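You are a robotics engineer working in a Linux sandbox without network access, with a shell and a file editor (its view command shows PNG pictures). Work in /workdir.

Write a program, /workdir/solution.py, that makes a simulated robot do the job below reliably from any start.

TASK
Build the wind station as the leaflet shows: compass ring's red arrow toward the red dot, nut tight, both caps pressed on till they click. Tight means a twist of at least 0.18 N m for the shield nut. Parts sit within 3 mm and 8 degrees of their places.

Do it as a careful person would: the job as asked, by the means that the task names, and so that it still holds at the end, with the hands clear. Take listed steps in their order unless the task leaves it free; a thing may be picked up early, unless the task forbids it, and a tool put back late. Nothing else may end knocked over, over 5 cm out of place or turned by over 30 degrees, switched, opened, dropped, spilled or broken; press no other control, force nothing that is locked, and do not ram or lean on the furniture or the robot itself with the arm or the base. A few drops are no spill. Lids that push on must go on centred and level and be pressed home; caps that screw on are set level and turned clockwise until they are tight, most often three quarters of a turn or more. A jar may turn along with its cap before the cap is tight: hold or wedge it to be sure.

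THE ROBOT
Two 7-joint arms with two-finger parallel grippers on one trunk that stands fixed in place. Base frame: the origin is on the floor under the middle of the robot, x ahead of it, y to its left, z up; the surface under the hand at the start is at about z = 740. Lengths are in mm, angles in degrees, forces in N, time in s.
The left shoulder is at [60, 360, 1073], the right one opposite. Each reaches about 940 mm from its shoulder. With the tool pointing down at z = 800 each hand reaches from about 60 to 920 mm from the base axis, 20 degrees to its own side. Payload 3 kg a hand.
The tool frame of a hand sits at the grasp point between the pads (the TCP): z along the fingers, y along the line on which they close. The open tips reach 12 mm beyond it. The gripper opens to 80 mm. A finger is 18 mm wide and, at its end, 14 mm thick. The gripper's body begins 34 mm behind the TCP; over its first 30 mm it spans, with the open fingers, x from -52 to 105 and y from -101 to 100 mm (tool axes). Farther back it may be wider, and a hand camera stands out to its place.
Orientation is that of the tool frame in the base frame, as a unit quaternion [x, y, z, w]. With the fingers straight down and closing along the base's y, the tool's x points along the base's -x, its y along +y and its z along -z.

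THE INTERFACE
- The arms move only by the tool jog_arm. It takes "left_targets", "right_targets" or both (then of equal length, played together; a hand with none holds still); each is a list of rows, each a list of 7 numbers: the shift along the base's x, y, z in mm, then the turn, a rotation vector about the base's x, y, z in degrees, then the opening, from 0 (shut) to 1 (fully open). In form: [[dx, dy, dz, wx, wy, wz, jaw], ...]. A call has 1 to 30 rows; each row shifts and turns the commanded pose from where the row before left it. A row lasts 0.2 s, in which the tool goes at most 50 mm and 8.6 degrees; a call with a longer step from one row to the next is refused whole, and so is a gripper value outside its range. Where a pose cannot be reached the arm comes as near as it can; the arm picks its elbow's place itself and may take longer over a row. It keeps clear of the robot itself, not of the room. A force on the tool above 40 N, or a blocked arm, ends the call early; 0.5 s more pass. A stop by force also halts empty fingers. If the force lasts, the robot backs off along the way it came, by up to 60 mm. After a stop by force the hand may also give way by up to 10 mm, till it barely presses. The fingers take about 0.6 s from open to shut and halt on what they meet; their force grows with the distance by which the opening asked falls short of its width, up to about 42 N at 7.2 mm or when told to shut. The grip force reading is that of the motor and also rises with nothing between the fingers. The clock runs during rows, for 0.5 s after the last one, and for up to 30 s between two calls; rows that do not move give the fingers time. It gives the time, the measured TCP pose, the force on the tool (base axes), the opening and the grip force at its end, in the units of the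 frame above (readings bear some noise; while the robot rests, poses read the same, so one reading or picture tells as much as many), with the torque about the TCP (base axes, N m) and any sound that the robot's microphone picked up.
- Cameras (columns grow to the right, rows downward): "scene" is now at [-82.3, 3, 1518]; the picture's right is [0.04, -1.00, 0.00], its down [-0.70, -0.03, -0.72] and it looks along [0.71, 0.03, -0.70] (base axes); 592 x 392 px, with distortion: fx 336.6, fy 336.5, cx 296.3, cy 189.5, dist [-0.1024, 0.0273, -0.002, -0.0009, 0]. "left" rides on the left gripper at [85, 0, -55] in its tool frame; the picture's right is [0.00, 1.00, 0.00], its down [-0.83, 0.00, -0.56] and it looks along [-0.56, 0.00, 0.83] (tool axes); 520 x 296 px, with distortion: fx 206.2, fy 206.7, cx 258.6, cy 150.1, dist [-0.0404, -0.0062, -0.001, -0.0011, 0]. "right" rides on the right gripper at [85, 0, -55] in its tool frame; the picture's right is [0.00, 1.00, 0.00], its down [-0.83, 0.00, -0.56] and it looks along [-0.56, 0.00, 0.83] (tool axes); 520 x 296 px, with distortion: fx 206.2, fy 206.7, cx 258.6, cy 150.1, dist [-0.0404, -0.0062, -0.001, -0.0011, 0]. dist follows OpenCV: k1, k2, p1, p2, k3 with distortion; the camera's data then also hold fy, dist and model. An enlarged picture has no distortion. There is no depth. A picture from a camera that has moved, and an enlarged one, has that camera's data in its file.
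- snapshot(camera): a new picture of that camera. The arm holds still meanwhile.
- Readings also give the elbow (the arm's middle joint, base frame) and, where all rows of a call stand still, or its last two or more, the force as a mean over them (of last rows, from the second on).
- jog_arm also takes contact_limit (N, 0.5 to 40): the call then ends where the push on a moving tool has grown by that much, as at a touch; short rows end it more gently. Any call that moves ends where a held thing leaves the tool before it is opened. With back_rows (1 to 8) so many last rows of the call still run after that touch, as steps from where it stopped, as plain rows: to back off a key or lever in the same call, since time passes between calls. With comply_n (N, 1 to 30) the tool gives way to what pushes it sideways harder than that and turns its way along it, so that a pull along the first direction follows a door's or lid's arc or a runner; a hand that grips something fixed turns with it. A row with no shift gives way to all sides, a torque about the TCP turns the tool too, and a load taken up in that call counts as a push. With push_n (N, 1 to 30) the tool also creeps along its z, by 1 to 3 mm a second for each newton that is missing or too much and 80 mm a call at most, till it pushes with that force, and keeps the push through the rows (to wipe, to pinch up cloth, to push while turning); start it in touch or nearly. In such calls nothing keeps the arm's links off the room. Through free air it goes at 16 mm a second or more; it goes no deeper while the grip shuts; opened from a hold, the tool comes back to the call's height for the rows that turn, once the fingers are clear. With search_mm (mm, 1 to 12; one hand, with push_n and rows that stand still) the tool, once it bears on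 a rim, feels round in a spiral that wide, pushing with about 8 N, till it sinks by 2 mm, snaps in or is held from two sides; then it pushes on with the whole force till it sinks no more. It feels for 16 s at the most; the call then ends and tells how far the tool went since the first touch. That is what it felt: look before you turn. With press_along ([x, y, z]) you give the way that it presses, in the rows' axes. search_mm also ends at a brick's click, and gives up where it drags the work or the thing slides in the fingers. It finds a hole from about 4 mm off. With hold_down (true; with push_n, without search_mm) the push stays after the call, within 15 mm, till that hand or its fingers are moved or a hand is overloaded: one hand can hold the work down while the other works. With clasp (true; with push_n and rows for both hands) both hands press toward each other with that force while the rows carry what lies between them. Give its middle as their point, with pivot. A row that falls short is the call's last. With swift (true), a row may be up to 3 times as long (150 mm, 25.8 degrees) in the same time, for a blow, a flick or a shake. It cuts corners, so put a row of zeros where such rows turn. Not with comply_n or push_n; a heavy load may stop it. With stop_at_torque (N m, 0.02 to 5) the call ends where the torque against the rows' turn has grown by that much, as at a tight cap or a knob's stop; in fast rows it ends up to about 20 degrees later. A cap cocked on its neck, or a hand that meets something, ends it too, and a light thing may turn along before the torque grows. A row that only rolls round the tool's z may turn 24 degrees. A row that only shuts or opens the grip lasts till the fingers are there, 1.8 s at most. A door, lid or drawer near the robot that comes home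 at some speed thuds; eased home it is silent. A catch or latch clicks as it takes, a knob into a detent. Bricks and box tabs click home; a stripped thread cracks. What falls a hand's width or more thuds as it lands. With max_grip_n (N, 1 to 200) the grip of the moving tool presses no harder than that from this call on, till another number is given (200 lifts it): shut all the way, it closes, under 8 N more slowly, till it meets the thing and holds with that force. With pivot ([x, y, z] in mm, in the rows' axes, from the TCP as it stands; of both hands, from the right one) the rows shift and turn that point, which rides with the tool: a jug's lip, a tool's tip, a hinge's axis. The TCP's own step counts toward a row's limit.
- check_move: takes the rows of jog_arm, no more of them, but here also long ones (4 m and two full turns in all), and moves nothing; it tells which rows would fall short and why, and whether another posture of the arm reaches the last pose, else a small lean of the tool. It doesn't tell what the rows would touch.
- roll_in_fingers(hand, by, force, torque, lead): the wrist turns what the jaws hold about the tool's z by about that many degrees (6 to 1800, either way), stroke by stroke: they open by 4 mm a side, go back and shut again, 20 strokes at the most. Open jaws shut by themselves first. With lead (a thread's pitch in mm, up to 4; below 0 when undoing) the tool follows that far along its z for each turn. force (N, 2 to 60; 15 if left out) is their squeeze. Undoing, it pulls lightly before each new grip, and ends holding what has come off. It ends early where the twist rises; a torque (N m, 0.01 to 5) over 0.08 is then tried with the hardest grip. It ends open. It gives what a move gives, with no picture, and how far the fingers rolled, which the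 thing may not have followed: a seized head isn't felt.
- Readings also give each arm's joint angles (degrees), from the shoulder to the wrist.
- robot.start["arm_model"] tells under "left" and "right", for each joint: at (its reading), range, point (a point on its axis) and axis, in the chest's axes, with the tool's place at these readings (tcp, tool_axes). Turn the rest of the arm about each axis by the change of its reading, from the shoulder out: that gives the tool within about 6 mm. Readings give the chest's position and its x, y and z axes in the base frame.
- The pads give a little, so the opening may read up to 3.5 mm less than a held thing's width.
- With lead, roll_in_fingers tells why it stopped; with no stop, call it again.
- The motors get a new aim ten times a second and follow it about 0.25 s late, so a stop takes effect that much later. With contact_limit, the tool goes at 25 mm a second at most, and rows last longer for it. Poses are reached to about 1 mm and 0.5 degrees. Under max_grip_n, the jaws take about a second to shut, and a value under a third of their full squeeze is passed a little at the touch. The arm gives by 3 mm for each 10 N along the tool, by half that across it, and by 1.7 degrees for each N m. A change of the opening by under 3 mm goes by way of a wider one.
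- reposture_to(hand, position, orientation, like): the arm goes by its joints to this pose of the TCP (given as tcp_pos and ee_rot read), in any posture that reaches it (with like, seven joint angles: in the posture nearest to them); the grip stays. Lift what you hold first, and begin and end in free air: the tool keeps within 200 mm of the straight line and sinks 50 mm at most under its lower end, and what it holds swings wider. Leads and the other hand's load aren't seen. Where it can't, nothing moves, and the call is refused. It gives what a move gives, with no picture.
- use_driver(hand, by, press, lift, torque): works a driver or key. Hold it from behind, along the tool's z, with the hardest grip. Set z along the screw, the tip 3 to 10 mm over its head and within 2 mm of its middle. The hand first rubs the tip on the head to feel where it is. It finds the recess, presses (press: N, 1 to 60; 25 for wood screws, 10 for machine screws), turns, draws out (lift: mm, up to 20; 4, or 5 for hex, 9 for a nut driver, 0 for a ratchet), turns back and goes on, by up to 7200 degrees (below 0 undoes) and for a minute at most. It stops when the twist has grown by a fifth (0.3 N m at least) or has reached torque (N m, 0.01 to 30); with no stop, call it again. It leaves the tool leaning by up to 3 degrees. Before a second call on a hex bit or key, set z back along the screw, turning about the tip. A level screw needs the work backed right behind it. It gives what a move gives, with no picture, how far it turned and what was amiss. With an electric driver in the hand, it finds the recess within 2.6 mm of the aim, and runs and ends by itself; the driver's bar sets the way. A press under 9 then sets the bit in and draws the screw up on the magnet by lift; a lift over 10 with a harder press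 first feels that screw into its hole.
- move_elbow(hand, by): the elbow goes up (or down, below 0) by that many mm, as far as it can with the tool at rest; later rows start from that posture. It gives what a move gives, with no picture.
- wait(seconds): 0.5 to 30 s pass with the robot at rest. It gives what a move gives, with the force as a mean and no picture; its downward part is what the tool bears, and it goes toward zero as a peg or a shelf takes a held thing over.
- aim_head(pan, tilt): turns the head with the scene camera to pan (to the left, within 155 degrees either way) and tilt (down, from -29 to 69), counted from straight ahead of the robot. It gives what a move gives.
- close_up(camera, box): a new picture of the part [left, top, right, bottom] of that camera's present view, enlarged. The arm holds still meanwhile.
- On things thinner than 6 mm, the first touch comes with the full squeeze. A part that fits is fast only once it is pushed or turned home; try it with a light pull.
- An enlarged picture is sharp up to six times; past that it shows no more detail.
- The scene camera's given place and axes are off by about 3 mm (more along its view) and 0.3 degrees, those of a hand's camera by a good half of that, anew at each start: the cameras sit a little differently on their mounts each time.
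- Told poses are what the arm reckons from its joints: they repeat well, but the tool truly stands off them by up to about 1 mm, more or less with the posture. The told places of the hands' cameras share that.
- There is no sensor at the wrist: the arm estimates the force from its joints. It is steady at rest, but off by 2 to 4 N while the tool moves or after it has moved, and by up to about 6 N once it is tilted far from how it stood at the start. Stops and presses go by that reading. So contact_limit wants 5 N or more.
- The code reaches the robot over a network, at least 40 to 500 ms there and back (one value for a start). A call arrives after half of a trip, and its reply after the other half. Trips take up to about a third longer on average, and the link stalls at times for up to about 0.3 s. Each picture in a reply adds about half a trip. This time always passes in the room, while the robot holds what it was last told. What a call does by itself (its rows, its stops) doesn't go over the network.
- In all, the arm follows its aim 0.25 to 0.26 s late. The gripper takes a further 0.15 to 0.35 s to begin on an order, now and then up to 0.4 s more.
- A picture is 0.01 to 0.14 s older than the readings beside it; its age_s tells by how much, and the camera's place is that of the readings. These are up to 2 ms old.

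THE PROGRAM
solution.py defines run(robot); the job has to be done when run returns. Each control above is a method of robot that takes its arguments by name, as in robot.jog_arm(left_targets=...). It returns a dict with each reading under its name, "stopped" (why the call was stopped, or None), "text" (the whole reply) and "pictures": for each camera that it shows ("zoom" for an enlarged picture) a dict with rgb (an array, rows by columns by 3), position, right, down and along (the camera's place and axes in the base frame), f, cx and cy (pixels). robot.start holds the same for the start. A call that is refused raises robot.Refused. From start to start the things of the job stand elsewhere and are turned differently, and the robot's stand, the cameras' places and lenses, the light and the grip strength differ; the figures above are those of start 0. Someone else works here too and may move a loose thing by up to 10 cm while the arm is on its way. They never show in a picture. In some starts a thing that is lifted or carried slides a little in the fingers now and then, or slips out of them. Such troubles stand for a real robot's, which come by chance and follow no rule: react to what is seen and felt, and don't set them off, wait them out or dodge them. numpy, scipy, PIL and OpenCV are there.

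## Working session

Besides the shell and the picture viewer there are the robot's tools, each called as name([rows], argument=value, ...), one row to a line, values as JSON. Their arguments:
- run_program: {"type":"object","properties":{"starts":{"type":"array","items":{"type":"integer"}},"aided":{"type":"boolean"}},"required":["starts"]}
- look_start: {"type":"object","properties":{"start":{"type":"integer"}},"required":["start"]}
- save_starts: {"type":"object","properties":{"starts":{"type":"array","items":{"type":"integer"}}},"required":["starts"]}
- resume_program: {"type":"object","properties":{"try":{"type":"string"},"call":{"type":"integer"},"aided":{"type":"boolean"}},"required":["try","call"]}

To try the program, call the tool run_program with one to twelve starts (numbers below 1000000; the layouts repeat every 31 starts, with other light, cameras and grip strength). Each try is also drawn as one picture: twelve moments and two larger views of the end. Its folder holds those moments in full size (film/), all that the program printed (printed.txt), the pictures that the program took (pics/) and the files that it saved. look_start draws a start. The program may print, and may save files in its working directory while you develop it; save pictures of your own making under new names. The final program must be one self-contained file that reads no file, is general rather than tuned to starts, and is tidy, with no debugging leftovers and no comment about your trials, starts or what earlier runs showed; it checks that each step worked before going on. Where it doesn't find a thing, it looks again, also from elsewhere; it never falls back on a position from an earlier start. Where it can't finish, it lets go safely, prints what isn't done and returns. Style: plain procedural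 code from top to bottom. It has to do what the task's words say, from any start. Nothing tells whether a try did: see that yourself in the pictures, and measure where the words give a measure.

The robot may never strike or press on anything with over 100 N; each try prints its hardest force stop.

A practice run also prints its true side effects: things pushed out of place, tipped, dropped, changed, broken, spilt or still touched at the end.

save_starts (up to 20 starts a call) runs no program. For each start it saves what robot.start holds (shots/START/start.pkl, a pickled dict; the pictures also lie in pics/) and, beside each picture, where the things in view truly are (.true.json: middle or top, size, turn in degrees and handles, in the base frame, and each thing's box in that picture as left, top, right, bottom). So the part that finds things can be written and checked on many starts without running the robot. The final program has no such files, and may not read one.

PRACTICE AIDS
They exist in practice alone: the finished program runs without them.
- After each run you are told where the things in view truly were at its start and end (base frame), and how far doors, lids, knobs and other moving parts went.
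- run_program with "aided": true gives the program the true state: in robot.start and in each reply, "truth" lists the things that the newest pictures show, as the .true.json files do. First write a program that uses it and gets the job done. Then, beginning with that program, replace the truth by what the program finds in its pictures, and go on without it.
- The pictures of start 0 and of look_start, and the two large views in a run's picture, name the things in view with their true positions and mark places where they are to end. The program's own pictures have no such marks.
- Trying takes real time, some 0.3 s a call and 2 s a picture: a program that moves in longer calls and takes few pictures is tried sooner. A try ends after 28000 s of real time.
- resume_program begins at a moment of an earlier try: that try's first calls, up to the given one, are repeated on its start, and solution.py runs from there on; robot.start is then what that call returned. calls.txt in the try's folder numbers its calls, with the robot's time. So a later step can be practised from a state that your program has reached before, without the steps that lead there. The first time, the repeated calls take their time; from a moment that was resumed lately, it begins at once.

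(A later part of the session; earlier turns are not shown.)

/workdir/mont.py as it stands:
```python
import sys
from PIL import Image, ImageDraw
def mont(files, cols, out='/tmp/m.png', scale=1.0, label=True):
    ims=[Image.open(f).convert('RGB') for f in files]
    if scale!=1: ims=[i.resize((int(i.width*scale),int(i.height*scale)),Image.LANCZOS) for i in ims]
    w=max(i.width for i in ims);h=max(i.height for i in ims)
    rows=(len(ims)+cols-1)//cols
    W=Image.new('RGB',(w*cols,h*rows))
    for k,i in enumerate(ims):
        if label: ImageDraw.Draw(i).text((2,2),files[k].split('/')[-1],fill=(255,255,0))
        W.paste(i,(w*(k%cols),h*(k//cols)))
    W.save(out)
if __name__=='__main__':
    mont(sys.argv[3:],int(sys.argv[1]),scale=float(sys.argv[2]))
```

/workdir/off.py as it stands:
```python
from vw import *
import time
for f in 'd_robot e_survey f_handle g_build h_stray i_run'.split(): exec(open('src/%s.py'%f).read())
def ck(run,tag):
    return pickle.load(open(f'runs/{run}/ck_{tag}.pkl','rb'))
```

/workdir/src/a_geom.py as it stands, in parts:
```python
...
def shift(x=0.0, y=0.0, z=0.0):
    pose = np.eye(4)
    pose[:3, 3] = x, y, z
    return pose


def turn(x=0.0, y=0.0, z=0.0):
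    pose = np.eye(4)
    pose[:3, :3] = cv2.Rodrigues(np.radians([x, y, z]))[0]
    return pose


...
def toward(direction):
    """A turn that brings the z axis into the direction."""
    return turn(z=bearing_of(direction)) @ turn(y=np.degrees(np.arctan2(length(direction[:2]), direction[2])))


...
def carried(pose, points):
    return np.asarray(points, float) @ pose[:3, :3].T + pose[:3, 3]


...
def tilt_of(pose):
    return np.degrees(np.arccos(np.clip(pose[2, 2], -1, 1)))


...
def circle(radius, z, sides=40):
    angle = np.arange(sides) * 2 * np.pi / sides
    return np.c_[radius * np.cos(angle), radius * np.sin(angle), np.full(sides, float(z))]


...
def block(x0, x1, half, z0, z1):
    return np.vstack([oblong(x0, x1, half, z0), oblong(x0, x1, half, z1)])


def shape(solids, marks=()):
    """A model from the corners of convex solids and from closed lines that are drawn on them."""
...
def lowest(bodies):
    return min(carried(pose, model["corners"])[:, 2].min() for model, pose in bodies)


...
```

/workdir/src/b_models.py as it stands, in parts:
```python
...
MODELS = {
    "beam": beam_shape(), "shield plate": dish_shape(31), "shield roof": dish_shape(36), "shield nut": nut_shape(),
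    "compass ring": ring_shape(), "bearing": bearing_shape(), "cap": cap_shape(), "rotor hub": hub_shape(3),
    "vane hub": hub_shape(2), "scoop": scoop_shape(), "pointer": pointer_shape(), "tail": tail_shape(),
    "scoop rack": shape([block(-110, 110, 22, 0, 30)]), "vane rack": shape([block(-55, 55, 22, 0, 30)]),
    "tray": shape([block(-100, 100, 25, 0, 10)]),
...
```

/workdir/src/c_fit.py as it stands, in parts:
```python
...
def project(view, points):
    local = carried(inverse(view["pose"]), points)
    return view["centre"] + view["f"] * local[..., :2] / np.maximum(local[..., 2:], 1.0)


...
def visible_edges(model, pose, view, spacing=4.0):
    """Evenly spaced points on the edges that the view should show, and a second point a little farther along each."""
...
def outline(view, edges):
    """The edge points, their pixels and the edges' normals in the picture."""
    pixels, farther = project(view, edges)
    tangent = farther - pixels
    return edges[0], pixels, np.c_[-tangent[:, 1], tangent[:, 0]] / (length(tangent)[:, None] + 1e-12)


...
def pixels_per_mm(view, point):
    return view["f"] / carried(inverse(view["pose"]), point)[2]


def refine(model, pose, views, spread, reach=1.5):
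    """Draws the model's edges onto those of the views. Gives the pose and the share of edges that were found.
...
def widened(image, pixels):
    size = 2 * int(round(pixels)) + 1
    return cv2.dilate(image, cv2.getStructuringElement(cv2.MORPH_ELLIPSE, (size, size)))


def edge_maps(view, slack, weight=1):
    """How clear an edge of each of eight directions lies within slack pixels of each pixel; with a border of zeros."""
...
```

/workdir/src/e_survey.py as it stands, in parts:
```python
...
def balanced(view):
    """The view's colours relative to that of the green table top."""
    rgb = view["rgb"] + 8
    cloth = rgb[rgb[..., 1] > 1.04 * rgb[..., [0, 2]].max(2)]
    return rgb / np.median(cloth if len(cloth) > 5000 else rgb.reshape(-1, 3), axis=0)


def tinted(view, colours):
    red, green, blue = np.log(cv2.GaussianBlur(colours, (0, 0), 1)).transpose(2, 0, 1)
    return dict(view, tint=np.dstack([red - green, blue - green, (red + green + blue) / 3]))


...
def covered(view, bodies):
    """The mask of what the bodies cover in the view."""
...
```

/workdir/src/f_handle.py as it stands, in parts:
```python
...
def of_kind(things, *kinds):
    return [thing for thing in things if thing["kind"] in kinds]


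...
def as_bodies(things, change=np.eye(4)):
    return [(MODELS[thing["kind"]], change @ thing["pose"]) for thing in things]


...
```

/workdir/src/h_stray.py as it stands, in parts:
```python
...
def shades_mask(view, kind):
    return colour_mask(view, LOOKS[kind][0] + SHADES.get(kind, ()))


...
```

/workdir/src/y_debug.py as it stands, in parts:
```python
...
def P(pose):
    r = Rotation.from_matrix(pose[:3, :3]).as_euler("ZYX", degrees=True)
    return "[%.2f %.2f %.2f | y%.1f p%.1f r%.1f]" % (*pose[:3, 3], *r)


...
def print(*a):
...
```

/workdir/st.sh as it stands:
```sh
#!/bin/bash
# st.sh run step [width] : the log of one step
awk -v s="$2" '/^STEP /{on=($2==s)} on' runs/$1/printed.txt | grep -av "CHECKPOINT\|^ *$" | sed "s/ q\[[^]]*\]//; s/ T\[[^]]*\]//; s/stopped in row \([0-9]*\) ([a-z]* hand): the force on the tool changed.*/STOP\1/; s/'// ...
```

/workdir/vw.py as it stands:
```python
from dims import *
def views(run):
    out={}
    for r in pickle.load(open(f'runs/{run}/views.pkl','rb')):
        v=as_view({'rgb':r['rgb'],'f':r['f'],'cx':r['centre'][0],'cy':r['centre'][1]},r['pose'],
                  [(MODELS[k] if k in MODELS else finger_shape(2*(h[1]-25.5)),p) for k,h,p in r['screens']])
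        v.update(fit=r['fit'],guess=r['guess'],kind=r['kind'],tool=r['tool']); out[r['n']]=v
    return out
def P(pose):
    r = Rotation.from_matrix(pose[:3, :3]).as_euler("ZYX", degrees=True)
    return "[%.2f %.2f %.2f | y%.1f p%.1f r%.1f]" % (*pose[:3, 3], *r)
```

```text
start 129: the program ran to its end; ended at 1011 s after 453 calls; force stops 0; side effects: none; picture: runs/026_start129/film.png
truly, at the start (base frame, mm): spindle bearing middle [602.0, 63.0, 753.0], turned -87.0 degrees; spindle bearing middle [605.0, 13.0, 753.0], turned -87.0 degrees; rotor hub middle [634.0, 148.0, 752.0], turned -108.0 degrees; wind scoop middle [755.0, 371.0, 775.0], turned 61.0 degrees; wind scoop middle [820.0, 334.0, 775.0], turned 61.0 degrees; wind scoop middle [886.0, 298.0, 775.0], turned 61.0 degrees; compass ring middle [634.0, -175.0, 745.0], turned -58.0 degrees; vane hub middle [647.0, -318.0, 752.0], turned -73.0 degrees; vane tail middle [923.0, -357.0, 785.0], turned -53.0 degrees; vane pointer middle [868.0, -383.0, 768.0], turned -53.0 degrees; shield plate middle [725.0, 113.0, 751.0], turned -85.0 degrees; shield plate middle [716.0, -13.0, 751.0], turned -109.0 degrees; shield plate middle [727.0, -158.0, 751.0], turned -89.0 degrees; shield roof middle [759.0, -272.0, 751.0], turned -65.0 degrees; spindle cap middle [607.0, -37.0, 758.0], turned -87.0 degrees; spindle cap middle [609.0, -87.0, 758.0], turned -87.0 degrees
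truly, at the end (base frame, mm): spindle bearing middle [830.0, 103.0, 809.0], turned -72.0 degrees; spindle bearing middle [830.0, -167.0, 809.0], turned -125.0 degrees; rotor hub middle [834.0, 106.0, 825.0], turned 30.0 degrees; wind scoop middle [883.0, 125.0, 836.0], turned 30.0 degrees; wind scoop middle [784.0, 137.0, 836.0], turned 150.0 degrees; wind scoop middle [823.0, 47.0, 836.0], turned -90.0 degrees; compass ring middle [830.0, -167.0, 783.0], turned 90.0 degrees; vane hub middle [830.0, -167.0, 825.0], turned -92.0 degrees; vane tail middle [829.0, -225.0, 846.0], turned -92.0 degrees; vane pointer middle [831.0, -120.0, 829.0], turned 88.0 degrees; shield plate middle [830.0, -32.0, 812.0], turned -100.0 degrees; shield plate middle [830.0, -32.0, 794.0], turned -124.0 degrees; shield plate middle [830.0, -31.0, 776.0], turned -89.0 degrees; shield roof middle [830.0, -32.0, 830.0], turned -50.0 degrees; spindle cap middle [830.0, 104.0, 846.0], turned -73.0 degrees; spindle cap middle [830.0, -166.0, 846.0], turned -72.0 degrees
ion is built.
 1010.8 r wai [480.2, -500.0, 979.9] F[0.2, 1.1, -0.9] T[-0.05, 0.1, 0.15] w45.5 g0 q[-18, -10, 0, 145, 0, 45, -128] {'seconds': 0.5} 
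CHECKPOINT end clock 1010.8




























































































































































































































































































































































































































































































































































































































































































































































































































































































































































































































































































































































































































































































































































































































































































































































































































































































































































































































































































































































































































































































































































































































































































































































































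 TROUBLES None step 26

start 130: the program ran to its end; ended at 1161 s after 481 calls; force stops 0; side effects: none; picture: runs/026_start130/film.png
truly, at the start (base frame, mm): spindle bearing middle [628.0, 76.0, 753.0], turned -87.0 degrees; spindle bearing middle [630.0, 26.0, 753.0], turned -87.0 degrees; rotor hub middle [709.0, 172.0, 752.0], turned -91.0 degrees; wind scoop middle [683.0, 363.0, 775.0], turned 56.0 degrees; wind scoop middle [745.0, 320.0, 775.0], turned 56.0 degrees; wind scoop middle [806.0, 278.0, 775.0], turned 56.0 degrees; compass ring middle [647.0, -209.0, 745.0], turned -85.0 degrees; vane hub middle [601.0, -323.0, 752.0], turned -60.0 degrees; vane tail middle [916.0, -288.0, 785.0], turned -80.0 degrees; vane pointer middle [855.0, -286.0, 768.0], turned -80.0 degrees; shield plate middle [713.0, 69.0, 751.0], turned -82.0 degrees; shield plate middle [710.0, -46.0, 751.0], turned -87.0 degrees; shield plate middle [724.0, -148.0, 751.0], turned -86.0 degrees; shield roof middle [757.0, -258.0, 751.0], turned -88.0 degrees; spindle cap middle [633.0, -24.0, 758.0], turned -87.0 degrees; spindle cap middle [635.0, -73.0, 758.0], turned -87.0 degrees
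truly, at the end (base frame, mm): spindle bearing middle [830.0, 101.0, 809.0], turned -78.0 degrees; spindle bearing middle [829.0, -169.0, 809.0], turned -141.0 degrees; rotor hub middle [834.0, 103.0, 825.0], turned 30.0 degrees; wind scoop middle [882.0, 123.0, 836.0], turned 30.0 degrees; wind scoop middle [784.0, 135.0, 836.0], turned 150.0 degrees; wind scoop middle [823.0, 44.0, 836.0], turned -90.0 degrees; compass ring middle [829.0, -169.0, 783.0], turned 90.0 degrees; vane hub middle [829.0, -169.0, 825.0], turned -91.0 degrees; vane tail middle [829.0, -227.0, 846.0], turned -91.0 degrees; vane pointer middle [830.0, -123.0, 829.0], turned 89.0 degrees; shield plate middle [830.0, -34.0, 812.0], turned -97.0 degrees; shield plate middle [830.0, -34.0, 794.0], turned -88.0 degrees; shield plate middle [829.0, -34.0, 776.0], turned -86.0 degrees; shield roof middle [830.0, -34.0, 830.0], turned -74.0 degrees; spindle cap middle [830.0, 101.0, 846.0], turned -73.0 degrees; spindle cap middle [829.0, -169.0, 846.0], turned -73.0 degrees
on is built.
 1160.4 r wai [480.4, -499.6, 980.1] F[1.0, 1.5, 1.5] T[0.13, 0.02, -0.02] w46.1 g0 q[-17, -10, -1, 145, 0, 45, -128] {'seconds': 0.5} 
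CHECKPOINT end clock 1160.4




























































































































































































































































































































































































































































































































































































































































































































































































































































































































































































































































































































































































































































































































































































































































































































































































































































































































































































































































































































































































































































































































































































































































































































































































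 TROUBLES None step 26

start 131: the program ran to its end; ended at 1048 s after 538 calls; force stops 0; side effects: none; picture: runs/026_start131/film.png
truly, at the start (base frame, mm): spindle bearing middle [645.0, 46.0, 753.0], turned -96.0 degrees; spindle bearing middle [640.0, -4.0, 753.0], turned -96.0 degrees; rotor hub middle [666.0, 172.0, 752.0], turned -94.0 degrees; wind scoop middle [793.0, 305.0, 775.0], turned 118.0 degrees; wind scoop middle [859.0, 340.0, 775.0], turned 118.0 degrees; wind scoop middle [926.0, 375.0, 775.0], turned 118.0 degrees; compass ring middle [628.0, -197.0, 745.0], turned -66.0 degrees; vane hub middle [623.0, -286.0, 752.0], turned -59.0 degrees; vane tail middle [895.0, -319.0, 785.0], turned -92.0 degrees; vane pointer middle [836.0, -304.0, 768.0], turned -92.0 degrees; shield plate middle [727.0, 91.0, 751.0], turned -96.0 degrees; shield plate middle [728.0, -20.0, 751.0], turned -93.0 degrees; shield plate middle [721.0, -162.0, 751.0], turned -94.0 degrees; shield roof middle [746.0, -285.0, 751.0], turned -90.0 degrees; spindle cap middle [635.0, -53.0, 758.0], turned -96.0 degrees; spindle cap middle [630.0, -103.0, 758.0], turned -96.0 degrees
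truly, at the end (base frame, mm): spindle bearing middle [831.0, 101.0, 809.0], turned -79.0 degrees; spindle bearing middle [829.0, -169.0, 809.0], turned -43.0 degrees; rotor hub middle [836.0, 103.0, 825.0], turned 29.0 degrees; wind scoop middle [884.0, 123.0, 836.0], turned 29.0 degrees; wind scoop middle [786.0, 135.0, 836.0], turned 149.0 degrees; wind scoop middle [825.0, 45.0, 836.0], turned -91.0 degrees; compass ring middle [830.0, -169.0, 783.0], turned 90.0 degrees; vane hub middle [829.0, -169.0, 825.0], turned -91.0 degrees; vane tail middle [829.0, -227.0, 846.0], turned -91.0 degrees; vane pointer middle [830.0, -122.0, 829.0], turned 89.0 degrees; shield plate middle [831.0, -34.0, 812.0], turned -113.0 degrees; shield plate middle [830.0, -34.0, 794.0], turned -94.0 degrees; shield plate middle [830.0, -34.0, 776.0], turned -95.0 degrees; shield roof middle [831.0, -34.0, 830.0], turned -77.0 degrees; spindle cap middle [831.0, 101.0, 846.0], turned -81.0 degrees; spindle cap middle [829.0, -169.0, 846.0], turned -82.0 degrees
 built.
 1047.4 r wai [480.1, -499.2, 979.6] F[-1.0, -1.7, -2.7] T[-0.04, -0.22, -0.02] w46.1 g0 q[-39, -11, 21, 145, 6, 46, -133] {'seconds': 0.5} 
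CHECKPOINT end clock 1047.4




























































































































































































































































































































































































































































































































































































































































































































































































































































































































































































































































































































































































































































































































































































































































































































































































































































































































































































































































































































































































































































































































































































































































































































































































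 TROUBLES None step 26

start 132: the program ran to its end; ended at 967 s after 483 calls; force stops 0; side effects: none; picture: runs/026_start132/film.png
truly, at the start (base frame, mm): spindle bearing middle [621.0, 38.0, 753.0], turned -86.0 degrees; spindle bearing middle [624.0, -12.0, 753.0], turned -86.0 degrees; rotor hub middle [631.0, 122.0, 752.0], turned -99.0 degrees; wind scoop middle [771.0, 311.0, 775.0], turned 102.0 degrees; wind scoop middle [845.0, 327.0, 775.0], turned 102.0 degrees; wind scoop middle [918.0, 343.0, 775.0], turned 102.0 degrees; compass ring middle [622.0, -198.0, 745.0], turned -39.0 degrees; vane hub middle [623.0, -300.0, 752.0], turned -99.0 degrees; vane tail middle [867.0, -387.0, 785.0], turned -67.0 degrees; vane pointer middle [808.0, -400.0, 768.0], turned -67.0 degrees; shield plate middle [732.0, 101.0, 751.0], turned -79.0 degrees; shield plate middle [717.0, -28.0, 751.0], turned -110.0 degrees; shield plate middle [708.0, -128.0, 751.0], turned -92.0 degrees; shield roof middle [724.0, -253.0, 751.0], turned -101.0 degrees; spindle cap middle [627.0, -62.0, 758.0], turned -86.0 degrees; spindle cap middle [630.0, -112.0, 758.0], turned -86.0 degrees
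truly, at the end (base frame, mm): spindle bearing middle [829.0, 101.0, 809.0], turned -60.0 degrees; spindle bearing middle [828.0, -169.0, 809.0], turned -27.0 degrees; rotor hub middle [833.0, 103.0, 825.0], turned 28.0 degrees; wind scoop middle [882.0, 122.0, 836.0], turned 28.0 degrees; wind scoop middle [784.0, 136.0, 836.0], turned 148.0 degrees; wind scoop middle [821.0, 45.0, 836.0], turned -92.0 degrees; compass ring middle [828.0, -169.0, 783.0], turned 90.0 degrees; vane hub middle [828.0, -169.0, 825.0], turned -91.0 degrees; vane tail middle [827.0, -227.0, 846.0], turned -91.0 degrees; vane pointer middle [829.0, -122.0, 829.0], turned 89.0 degrees; shield plate middle [828.0, -33.0, 812.0], turned -95.0 degrees; shield plate middle [828.0, -34.0, 794.0], turned -110.0 degrees; shield plate middle [829.0, -34.0, 776.0], turned -92.0 degrees; shield roof middle [828.0, -33.0, 830.0], turned -87.0 degrees; spindle cap middle [829.0, 101.0, 846.0], turned -71.0 degrees; spindle cap middle [828.0, -169.0, 846.0], turned -42.0 degrees
n is built.
  967.0 r wai [480.4, -499.7, 980.4] F[0.9, 0.6, -0.6] T[-0.07, 0.23, -0.16] w45.8 g0 q[-38, -11, 20, 145, 5, 46, -132] {'seconds': 0.5} 
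CHECKPOINT end clock 967.0




























































































































































































































































































































































































































































































































































































































































































































































































































































































































































































































































































































































































































































































































































































































































































































































































































































































































































































































































































































































































































































































































































































































































































































































































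 TROUBLES None step 26

start 133: the program ran to its end; ended at 884 s after 399 calls; force stops 0; side effects: none; picture: runs/026_start133/film.png
truly, at the start (base frame, mm): spindle bearing middle [650.0, 52.0, 753.0], turned -98.0 degrees; spindle bearing middle [643.0, 2.0, 753.0], turned -98.0 degrees; rotor hub middle [638.0, 138.0, 752.0], turned -96.0 degrees; wind scoop middle [642.0, 301.0, 775.0], turned 101.0 degrees; wind scoop middle [715.0, 315.0, 775.0], turned 101.0 degrees; wind scoop middle [789.0, 330.0, 775.0], turned 101.0 degrees; compass ring middle [615.0, -193.0, 745.0], turned -58.0 degrees; vane hub middle [643.0, -285.0, 752.0], turned -126.0 degrees; vane tail middle [906.0, -284.0, 785.0], turned -58.0 degrees; vane pointer middle [848.0, -305.0, 768.0], turned -58.0 degrees; shield plate middle [727.0, 59.0, 751.0], turned -100.0 degrees; shield plate middle [727.0, -28.0, 751.0], turned -97.0 degrees; shield plate middle [723.0, -111.0, 751.0], turned -89.0 degrees; shield roof middle [751.0, -285.0, 751.0], turned -87.0 degrees; spindle cap middle [636.0, -48.0, 758.0], turned -98.0 degrees; spindle cap middle [630.0, -97.0, 758.0], turned -98.0 degrees
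truly, at the end (base frame, mm): spindle bearing middle [650.0, 52.0, 753.0], turned -98.0 degrees; spindle bearing middle [643.0, 2.0, 753.0], turned -98.0 degrees; rotor hub middle [638.0, 138.0, 752.0], turned -96.0 degrees; wind scoop middle [642.0, 301.0, 775.0], turned 101.0 degrees; wind scoop middle [715.0, 315.0, 775.0], turned 101.0 degrees; wind scoop middle [789.0, 330.0, 775.0], turned 101.0 degrees; compass ring middle [615.0, -193.0, 745.0], turned -58.0 degrees; vane hub middle [643.0, -285.0, 752.0], turned -126.0 degrees; vane tail middle [906.0, -284.0, 785.0], turned -58.0 degrees; vane pointer middle [848.0, -305.0, 768.0], turned -58.0 degrees; shield plate middle [830.0, -30.0, 794.0], turned -115.0 degrees; shield plate middle [693.0, -41.0, 754.0], turned -92.0 degrees; shield plate middle [830.0, -30.0, 776.0], turned -98.0 degrees; shield roof middle [751.0, -285.0, 751.0], turned -87.0 degrees; spindle cap middle [636.0, -48.0, 758.0], turned -98.0 degrees; spindle cap middle [630.0, -97.0, 758.0], turned -98.0 degrees






















































































































































































































































































































































































































































































































































































































































































































































































































































































































































































































































































































































































































































































































































































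
















































































































































































































































































































































































































































































































































































































































































































 TROUBLES [(5, 'a move of the right hand was stopped in row 1 (right hand): the held thing left the tool; '), (6, 'no shield plate is in sight'), (6, 'the shield plate is not where it was'), (6, 'no shield plate is in sight'), (6, 'the shield plate is not where it was'), (6, 'the fingers missed the shield plate'), (6, 'the shield plate is not where it was'), (6, 'the fingers missed the shield plate'), 'Not done: the third plate, the roof, setting on the nut, tig'] step 11

start 134: the program ran to its end; ended at 1064 s after 537 calls; force stops 0; side effects: none; picture: runs/026_start134/film.png
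truly, at the start (base frame, mm): spindle bearing middle [646.0, 78.0, 753.0], turned -100.0 degrees; spindle bearing middle [636.0, 29.0, 753.0], turned -100.0 degrees; rotor hub middle [738.0, 189.0, 752.0], turned -98.0 degrees; wind scoop middle [714.0, 324.0, 775.0], turned 100.0 degrees; wind scoop middle [788.0, 337.0, 775.0], turned 100.0 degrees; wind scoop middle [862.0, 349.0, 775.0], turned 100.0 degrees; compass ring middle [614.0, -169.0, 745.0], turned -43.0 degrees; vane hub middle [653.0, -311.0, 752.0], turned -73.0 degrees; vane tail middle [883.0, -327.0, 785.0], turned -89.0 degrees; vane pointer middle [822.0, -316.0, 768.0], turned -90.0 degrees; shield plate middle [726.0, 108.0, 751.0], turned -89.0 degrees; shield plate middle [722.0, -46.0, 751.0], turned -87.0 degrees; shield plate middle [717.0, -174.0, 751.0], turned -88.0 degrees; shield roof middle [736.0, -284.0, 751.0], turned -78.0 degrees; spindle cap middle [627.0, -20.0, 758.0], turned -100.0 degrees; spindle cap middle [618.0, -69.0, 758.0], turned -100.0 degrees
truly, at the end (base frame, mm): spindle bearing middle [831.0, 100.0, 809.0], turned -86.0 degrees; spindle bearing middle [830.0, -169.0, 809.0], turned -125.0 degrees; rotor hub middle [835.0, 103.0, 825.0], turned 27.0 degrees; wind scoop middle [884.0, 120.0, 836.0], turned 27.0 degrees; wind scoop middle [787.0, 137.0, 836.0], turned 147.0 degrees; wind scoop middle [822.0, 44.0, 836.0], turned -93.0 degrees; compass ring middle [830.0, -169.0, 783.0], turned 90.0 degrees; vane hub middle [830.0, -169.0, 825.0], turned -92.0 degrees; vane tail middle [829.0, -228.0, 846.0], turned -92.0 degrees; vane pointer middle [831.0, -123.0, 829.0], turned 88.0 degrees; shield plate middle [831.0, -34.0, 812.0], turned -99.0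 degrees; shield plate middle [830.0, -35.0, 794.0], turned -92.0 degrees; shield plate middle [831.0, -35.0, 776.0], turned -89.0 degrees; shield roof middle [831.0, -34.0, 830.0], turned -63.0 degrees; spindle cap middle [831.0, 101.0, 846.0], turned -86.0 degrees; spindle cap middle [830.0, -169.0, 846.0], turned -116.0 degrees
0 q[-39, -11, 21, 145, 5, 46, -132] {'seconds': 0.5} 
CHECKPOINT end clock 1064.3

































































































































































































































































































































































































































































































































































































































































































































































































































































































































































































































































































































































































































































































































































































































































































































































































































































































































































































































































































































































































































































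


























































































































































































































































































































 TROUBLES [(8, 'a move of the right hand was stopped in row 1 (right hand): the held thing left the tool; ')] step 26

start 135: the program ran to its end; ended at 948 s after 504 calls; force stops 0; side effects: none; picture: runs/026_start135/film.png
truly, at the start (base frame, mm): spindle bearing middle [618.0, 85.0, 753.0], turned -89.0 degrees; spindle bearing middle [619.0, 35.0, 753.0], turned -89.0 degrees; rotor hub middle [671.0, 155.0, 752.0], turned -91.0 degrees; wind scoop middle [675.0, 268.0, 775.0], turned 101.0 degrees; wind scoop middle [749.0, 283.0, 775.0], turned 101.0 degrees; wind scoop middle [822.0, 297.0, 775.0], turned 101.0 degrees; compass ring middle [616.0, -174.0, 745.0], turned -63.0 degrees; vane hub middle [665.0, -280.0, 752.0], turned -75.0 degrees; vane tail middle [843.0, -402.0, 785.0], turned -69.0 degrees; vane pointer middle [783.0, -413.0, 768.0], turned -69.0 degrees; shield plate middle [716.0, 66.0, 751.0], turned -96.0 degrees; shield plate middle [723.0, -23.0, 751.0], turned -87.0 degrees; shield plate middle [727.0, -132.0, 751.0], turned -107.0 degrees; shield roof middle [765.0, -258.0, 751.0], turned -87.0 degrees; spindle cap middle [620.0, -15.0, 758.0], turned -89.0 degrees; spindle cap middle [622.0, -65.0, 758.0], turned -89.0 degrees
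truly, at the end (base frame, mm): spindle bearing middle [831.0, 101.0, 809.0], turned -85.0 degrees; spindle bearing middle [829.0, -169.0, 809.0], turned -127.0 degrees; rotor hub middle [835.0, 104.0, 825.0], turned 28.0 degrees; wind scoop middle [883.0, 123.0, 836.0], turned 28.0 degrees; wind scoop middle [785.0, 136.0, 836.0], turned 148.0 degrees; wind scoop middle [822.0, 45.0, 836.0], turned -92.0 degrees; compass ring middle [830.0, -169.0, 783.0], turned 90.0 degrees; vane hub middle [829.0, -169.0, 825.0], turned -91.0 degrees; vane tail middle [829.0, -227.0, 846.0], turned -91.0 degrees; vane pointer middle [831.0, -122.0, 829.0], turned 89.0 degrees; shield plate middle [830.0, -34.0, 812.0], turned -112.0 degrees; shield plate middle [830.0, -33.0, 794.0], turned -87.0 degrees; shield plate middle [830.0, -34.0, 776.0], turned -107.0 degrees; shield roof middle [830.0, -33.0, 830.0], turned -73.0 degrees; spindle cap middle [830.0, 102.0, 846.0], turned -74.0 degrees; spindle cap middle [829.0, -168.0, 846.0], turned -44.0 degrees
n is built.
  948.4 r wai [480.7, -499.9, 980.2] F[-1.3, 0.2, 0.3] T[-0.03, -0.15, 0.15] w46.2 g0 q[-38, -11, 20, 145, 5, 46, -132] {'seconds': 0.5} 
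CHECKPOINT end clock 948.4




























































































































































































































































































































































































































































































































































































































































































































































































































































































































































































































































































































































































































































































































































































































































































































































































































































































































































































































































































































































































































































































































































































































































































































































































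 TROUBLES None step 26
```

```bash
cd /workdir; for s in 5 6; do ./st.sh 026_start133 $s 150 | grep -a "LOCATE\|LIFT\|FIT.*plate 0.[1-9]\|Trouble\|LAID\|HANDOVER\|SPOTS\|PLAN\|g[234][0-9]"; done | head -70
```

```text
FIT 15 shield plate 0.86 [726.06 -28.11 739.94 | y0.0 p0.0 r0.0] d=[-0.4,-1.1,-0.1,0.0,0.0,0.0] none
PLAN right shield plate [725.71 -28.20 765.81 | y15.0 p-34.0 r180.0] w 19 grip [-0.35 -0.09 25.87 | y15.0 p-34.0 r180.0]
90.6 r [726.1,-27.8,765.8] F[0.6,-1.9,-0.7] w17.9 g21  
92.3 r [725.7,-28.2,791.6] F[0.8,-2.5,0.0] w17.9 g21  
Trouble with the second plate: a move of the right hand was stopped in row 1 (right hand): the held thing left the tool; the commanded pose is now the
SPOTS shield plate [[698.0,-36.0],[1028.0,146.0],[1028.0,68.0]]
LOCATE shield plate [698.0,-36.0,754.0] None
LOCATE shield plate [1028.0,146.0,754.0] None
LOCATE shield plate [1028.0,68.0,754.0] None
SPOTS shield plate [[818.0,-96.0],[850.0,38.0],[996.0,-230.0]]
LOCATE shield plate [818.0,-96.0,754.0] None
LOCATE shield plate [850.0,38.0,754.0] None
LOCATE shield plate [996.0,-230.0,754.0] None
SPOTS shield plate [[1028.0,142.0],[836.0,40.0],[850.0,-96.0]]
LOCATE shield plate [1028.0,142.0,754.0] None
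LOCATE shield plate [836.0,40.0,754.0] None
LOCATE shield plate [850.0,-96.0,754.0] None
SPOTS shield plate [[688.0,-28.0]]
LOCATE shield plate [688.0,-28.0,754.0] None
SPOTS shield plate [[684.0,-16.0]]
LOCATE shield plate [684.0,-16.0,754.0] None
FIT 54 shield plate 0.81 [726.71 59.29 739.81 | y0.0 p0.0 r0.0] d=[-0.6,-1.3,-0.2,0.0,0.0,0.0] none
PLAN right shield plate [726.40 59.11 765.68 | y30.0 p-34.0 r180.0] w 19 grip [-0.31 -0.18 25.87 | y30.0 p-34.0 r180.0]
313.9 r [726.7,58.9,765.7] F[1.2,-0.1,-0.6] w18.3 g21  
315.5 r [726.5,59.1,791.5] F[2.3,-0.9,-0.9] w18.3 g21  
317.6 r [783.1,-43.3,892.2] F[0.6,-0.4,0.0] w18.3 g21  
319.4 r [828.6,-30.2,889.3] F[1.3,0.4,-1.5] w18.3 g21  
FIT 57 shield plate 0.79 [-14.54 -0.06 22.00 | y34.9 p-29.3 r161.3] d=[-0.2,0.4,0.4,-0.0,-0.4,-0.2] none
FIT 58 shield plate 0.78 [-14.56 -0.06 22.03 | y35.1 p-29.2 r161.0] d=[-0.3,0.4,0.4,-0.3,-0.4,-0.0] none
321.4 r [829.2,-30.2,879.1] F[1.2,-0.2,-1.5] w18.3 g21 {cl9} 
326.7 r [829.3,-30.3,809.3] F[0.8,-0.8,-0.9] w18.3 g21 {cl8} 
FIT 59 shield plate 0.82 [829.39 -30.79 782.50 | y-14.9 p0.5 r-0.1] d=[-0.0,-0.7,-2.1,0.0,0.5,-0.0] none
Trouble with the third plate: no shield plate is in sight
FIT 63 shield plate 0.17 [701.07 -33.01 740.00 | y0.0 p0.0 r0.0] d=[0.6,4.3,0.0,0.0,0.0,0.0] none
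Trouble with the third plate: the shield plate is not where it was
SPOTS shield plate [[698.0,-36.0],[1028.0,146.0],[1028.0,68.0]]
LOCATE shield plate [698.0,-36.0,754.0] None
LOCATE shield plate [1028.0,146.0,754.0] None
LOCATE shield plate [1028.0,68.0,754.0] None
SPOTS shield plate [[816.0,-96.0],[850.0,44.0],[996.0,-230.0]]
LOCATE shield plate [816.0,-96.0,754.0] None
LOCATE shield plate [850.0,44.0,754.0] None
LOCATE shield plate [996.0,-230.0,754.0] None
SPOTS shield plate [[1028.0,142.0],[836.0,40.0],[1028.0,52.0]]
LOCATE shield plate [1028.0,142.0,754.0] None
LOCATE shield plate [836.0,40.0,754.0] None
LOCATE shield plate [1028.0,52.0,754.0] None
SPOTS shield plate [[688.0,-28.0]]
LOCATE shield plate [688.0,-28.0,754.0] None
SPOTS shield plate [[684.0,-14.0]]
LOCATE shield plate [684.0,-14.0,754.0] None
Trouble with the third plate: no shield plate is in sight
FIT 103 shield plate 0.17 [694.54 -34.45 739.97 | y0.0 p0.0 r0.0] d=[-5.9,3.1,-0.0,0.0,0.0,0.0] none
Trouble with the third plate: the shield plate is not where it was
SPOTS shield plate [[698.0,-36.0],[1028.0,146.0],[1028.0,68.0]]
LOCATE shield plate [698.0,-36.0,754.0] None
LOCATE shield plate [1028.0,146.0,754.0] None
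LOCATE shield plate [1028.0,68.0,754.0] None
SPOTS shield plate [[816.0,-98.0],[850.0,44.0],[996.0,-230.0]]
LOCATE shield plate [816.0,-98.0,754.0] None
LOCATE shield plate [850.0,44.0,754.0] None
LOCATE shield plate [996.0,-230.0,754.0] None
SPOTS shield plate [[1028.0,142.0],[836.0,40.0],[1028.0,54.0]]
LOCATE shield plate [1028.0,142.0,754.0] None
LOCATE shield plate [836.0,40.0,754.0] None
LOCATE shield plate [1028.0,54.0,754.0] None
SPOTS shield plate [[688.0,-28.0]]
LOCATE shield plate [688.0,-28.0,754.0] ([686.94 -38.52 760.85 | y-62.2 p-38.2 r22.1],43)
LIFT shield plate left w 19.0 [left,right] lean 14 [671.16 -29.84 779.42 | y155.0 p13.2 r-176.9]
FIT 137 shield plate 0.62 [687.55 -38.72 761.26 | y-62.3 p-38.3 r22.2] d=[0.6,-0.2,0.4,-0.1,-0.1,-0.0] none
```

```bash
cd /workdir/runs/026_start133 && python3 ../../mont.py 3 1 f019.jpg f020.jpg f021.jpg f134.jpg f135.jpg f137.jpg; cd ../..; ./st.sh 026_start133 6 150 | grep -a -A8 "FIT 137"
```

```text
FIT 137 shield plate 0.62 [687.55 -38.72 761.26 | y-62.3 p-38.3 r22.2] d=[0.6,-0.2,0.4,-0.1,-0.1,-0.0] none
PLAN left shield plate [671.75 -30.01 779.80 | y155.0 p13.3 r-176.8] w 19 grip [-0.31 -0.18 25.87 | y-150.0 p-30.0 r180.0]
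778.1 l [671.7,-29.1,779.9] F[0.5,1.1,0.0] w27.7 g0 {cl9} 
779.1 l [671.6,-30.1,779.7] F[0.8,0.4,-1.3] w27.7 g0  
780.4 l [671.6,-30.1,779.6] F[0.8,0.3,-1.0] w0.0 g17  
Trouble with the third plate: the fingers missed the shield plate
781.5 l wai [671.6,-30.1,779.6] F[0.8,0.2,-0.8] w0.0 g16 {seconds: 0.5} 
785.2 l [671.9,-30.0,930.0] F[-0.1,1.6,-1.6] w14.0 g0 {max_grip_n: 200} 
789.0 l [479.9,500.1,979.7] F[0.3,1.2,0.5] w14.0 g0  Traceback (most recent call last):
  File "/workdir/runs/026_start133/../../mont.py", line 14, in <module>
    mont(sys.argv[3:],int(sys.argv[1]),scale=float(sys.argv[2]))
    ~~~~^^^^^^^^^^^^^^^^^^^^^^^^^^^^^^^^^^^^^^^^^^^^^^^^^^^^^^^^
  File "/workdir/runs/026_start133/../../mont.py", line 4, in mont
    ims=[Image.open(f).convert('RGB') for f in files]
         ~~~~~~~~~~^^^
    fp = builtins.open(filename, "rb")
FileNotFoundError: [Errno 2] No such file or directory: 'f019.jpg'
```

View /tmp/m.png

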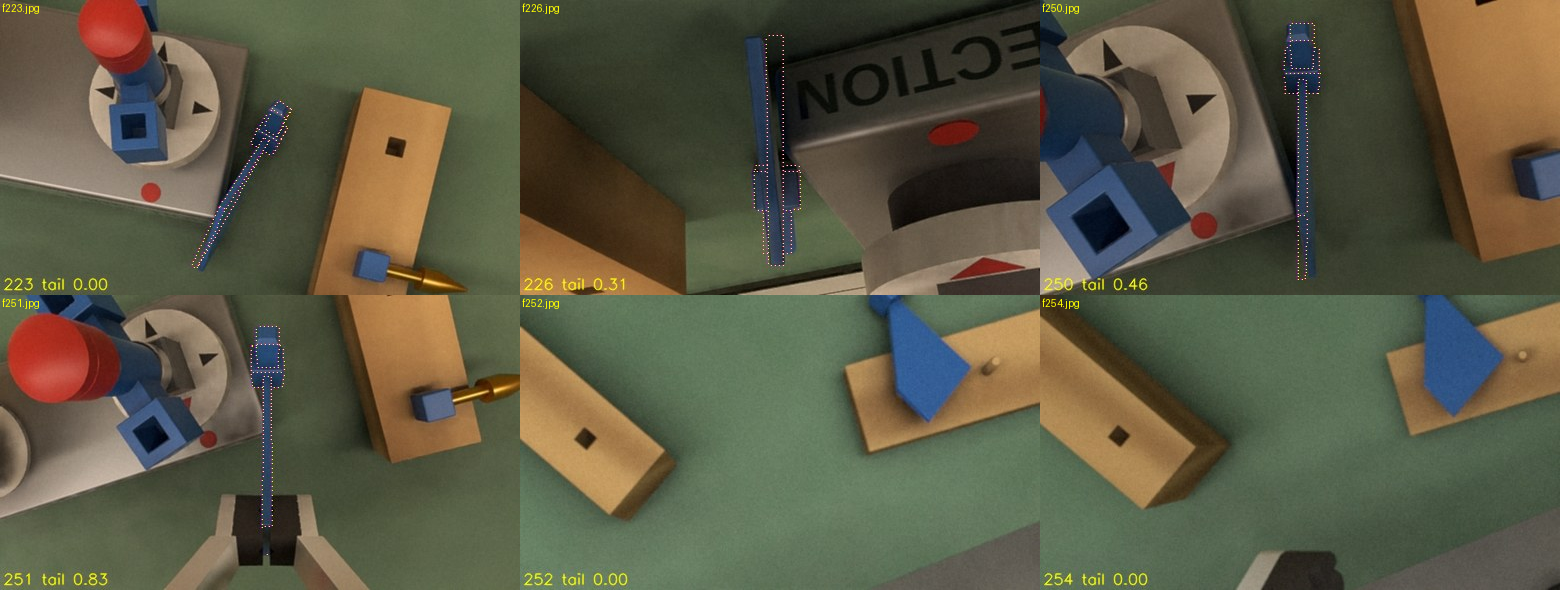

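```bash
cd /workdir/runs/026_start133 && python3 ../../mont.py 3 0.8 f021.jpg f022.jpg f023.jpg f134.jpg f135.jpg f137.jpg; grep -a -A3 "LOCATE" printed.txt | head -4 | cut -c1-100
```

```text
LOCATE shield plate [698.0, -36.0, 754.0] None
   FIT 21 shield plate 0.00 [0.00 0.00 -500.00 | y0.0 p0.0 r0.0] d=[-698.0, 36.0, -1254.0, 0.0, 0.0,
   FIT 22 shield plate 0.00 [0.00 0.00 -500.00 | y0.0 p0.0 r0.0] d=[-698.0, 36.0, -1254.0, 0.0, 0.0,
   FIT 23 shield plate 0.00 [0.00 0.00 -500.00 | y0.0 p0.0 r0.0] d=[-698.0, 36.0, -1254.0, 0.0, 0.0,
```

View /tmp/m.png

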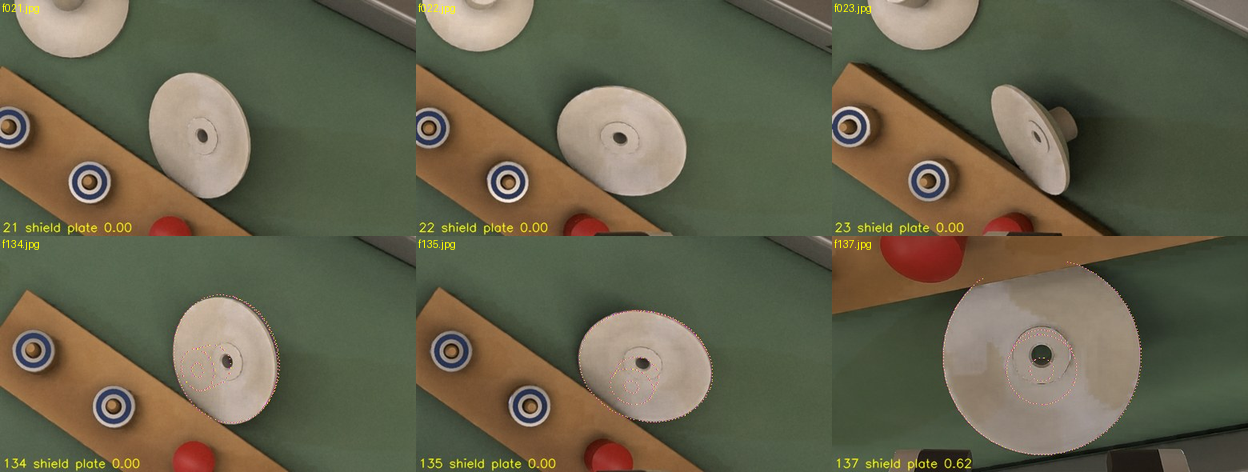

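```bash
cd /workdir && cat > d36.py <<'E'
from off import *
import sys
from PIL import Image
run='026_start133'; V=views(run); job=ck(run,'t2')
def tv(n):
    v=V[n]; return tinted(v,balanced(v))
vs=[tv(n) for n in (21,22,23)]; m=MODELS['shield plate']
p=V[134]['fit']@shift(z=2.3)@turn(x=180)
for r in (3,2,1): p,s=refine(m,p,vs,(5,5,5,15,15,15),r)
print(P(p),tilt_of(p),s,lowest([(m,p)]),carried(p,m['middle']),len(visible_edges(m,p,vs[0])[0]))
spot=np.array([698.,-36,754]); kind='shield plate'; model=m
twins=as_bodies(of_kind(job["things"], kind))
facing = shift(*spot) @ toward(spot - vs[0]["pose"][:3, 3])
slack, scale = 0.5 + model["radius"] / 45, pixels_per_mm(vs[0], spot)
W=[widened(np.uint8(shades_mask(view, kind) > widened(covered(view, twins), 10)), 6) for view in vs]
maps = [edge_maps(view, slack * scale,w) for view,w in zip(vs,W)]
T=[]
for v,w,mp_ in zip(vs,W,maps):
    im=v['rgb'].astype(np.uint8).copy()
    for a,b in outline(v,visible_edges(m,p,v))[1].round().astype(int): im[b,a]=(255,0,255)
    T.append(np.vstack([im,np.dstack([w*80,mp_.max(0)[1:-1,1:-1]*255,w*0]).astype(np.uint8)]))
Image.fromarray(np.hstack(T)).save('/tmp/m.png')
c=project(vs[0],carried(p,[[15,0,0],[0,20,0],[-20,0,0]])).astype(int); print([vs[0]['tint'][b,a].round(2) for a,b in c])
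E
python3 d36.py
```

```text
[685.01 -37.78 762.32 | y-60.3 p-37.6 r-159.2] 137.75358523502538 0.3596375247282376 738.9161358951517 [691.80727474 -41.45928611 753.81114334] 222
[array([0.23, 0.17, 0.68], dtype=float32), array([0.22, 0.19, 0.7 ], dtype=float32), array([0.23, 0.14, 0.63], dtype=float32)]
```

View /tmp/m.png

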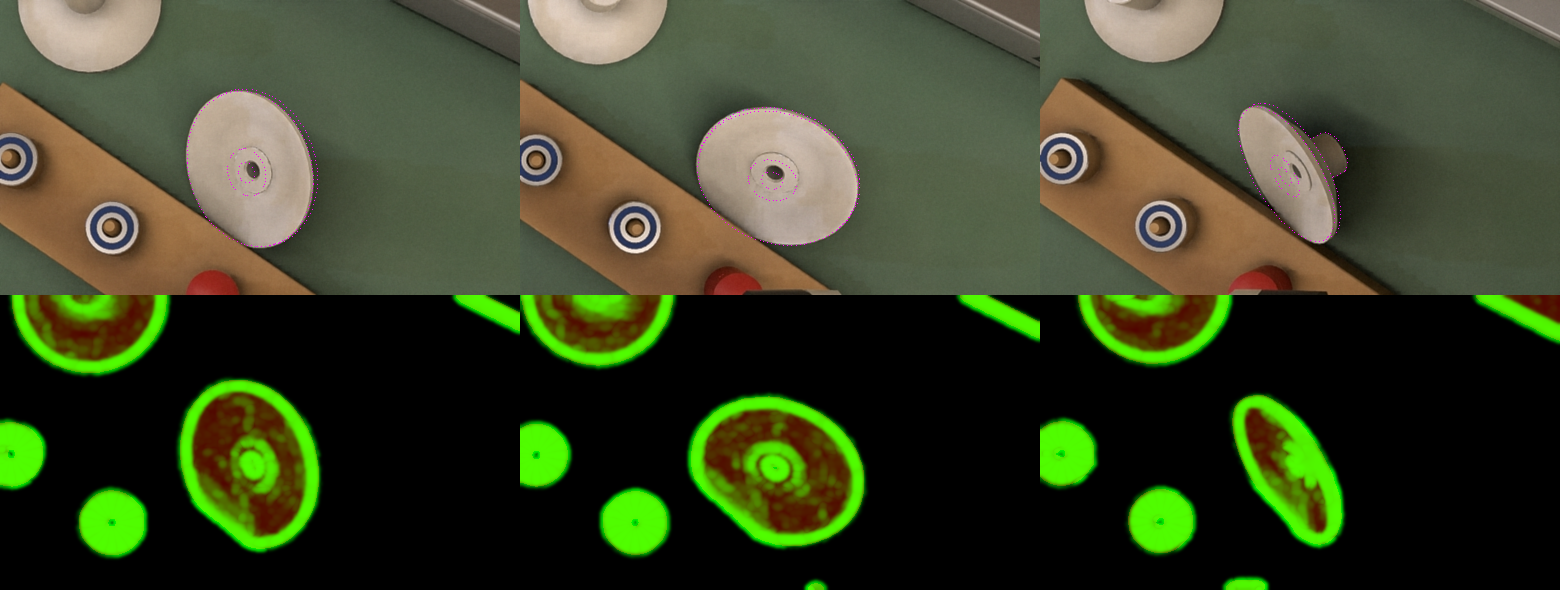

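```bash
cd /workdir && cat > d37.py <<'E'
from off import *
import sys
from PIL import Image
run='026_start133'; V=views(run); job=ck(run,'t2')
def tv(n):
    v=V[n]; return tinted(v,balanced(v))
vs=[tv(n) for n in (21,22,23,134,135,136,137)]; m0=MODELS['shield plate']
m=shape(m0['solids'],m0['marks'][:1])
p=V[134]['fit']@shift(z=2.3)@turn(x=180)
for r in (3,2,1): p,s=refine(m,p,vs,(5,5,5,15,15,15),r)
print(P(p),tilt_of(p),s,lowest([(m,p)]))
tiny=[block(0,.01,.01,40,40.01)]
def sup(r,z):
    return refine(shape(tiny,[circle(r,z,80)]),p,vs,(1e-3,1e-3,0,0,0,0),.3)[1]
for R,Z in (((8.5,9,9.5,10),np.arange(3,7.1,.5)),((3,3.3,3.6,4,4.4),np.arange(3,7.1,.5)),((29.5,30,30.4,30.7,31,31.4),np.arange(-1.5,3.1,.5))):
    print('    ',Z)
    for r in R: print(r,np.array([sup(r,z) for z in Z]).round(2))
T=[]
for v in vs[:3]:
    im=cv2.resize(v['rgb'].astype(np.uint8),None,fx=2,fy=2)
    for a,b in (outline(v,visible_edges(m,p,v))[1]*2+.5).round().astype(int): im[b,a]=(255,0,255)
    T.append(im[130:550,300:750])
Image.fromarray(np.hstack(T)).save('/tmp/m.png')
E
python3 d37.py
```

```text
[684.78 -37.47 764.25 | y-62.7 p-37.9 r-155.9] 136.040401114744 0.46719518079674355 741.0783359220213
     [3.  3.5 4.  4.5 5.  5.5 6.  6.5 7. ]
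8.5 [0.2  0.26 0.23 0.21 0.23 0.25 0.3  0.26 0.3 ]
9 [0.21 0.26 0.26 0.33 0.39 0.46 0.51 0.48 0.47]
9.5 [0.33 0.32 0.34 0.36 0.43 0.51 0.49 0.45 0.39]
10 [0.27 0.25 0.29 0.31 0.36 0.32 0.28 0.36 0.29]
     [3.  3.5 4.  4.5 5.  5.5 6.  6.5 7. ]
3 [0.18 0.22 0.27 0.35 0.31 0.37 0.41 0.45 0.41]
3.3 [0.19 0.23 0.29 0.3  0.29 0.35 0.44 0.47 0.45]
3.6 [0.2  0.3  0.4  0.3  0.31 0.36 0.37 0.25 0.25]
4 [0.12 0.2  0.32 0.23 0.23 0.3  0.28 0.27 0.34]
4.4 [0.15 0.21 0.26 0.17 0.13 0.13 0.04 0.05 0.12]
     [-1.5 -1.  -0.5  0.   0.5  1.   1.5  2.   2.5  3. ]
29.5 [0.24 0.26 0.22 0.16 0.17 0.2  0.25 0.23 0.23 0.2 ]
30 [0.29 0.34 0.32 0.34 0.31 0.28 0.34 0.3  0.27 0.23]
30.4 [0.2  0.21 0.38 0.53 0.51 0.28 0.26 0.28 0.23 0.19]
30.7 [0.21 0.18 0.27 0.44 0.49 0.43 0.39 0.36 0.22 0.14]
31 [0.21 0.23 0.29 0.3  0.28 0.34 0.47 0.48 0.38 0.25]
31.4 [0.24 0.26 0.3  0.22 0.18 0.23 0.32 0.33 0.31 0.29]
```

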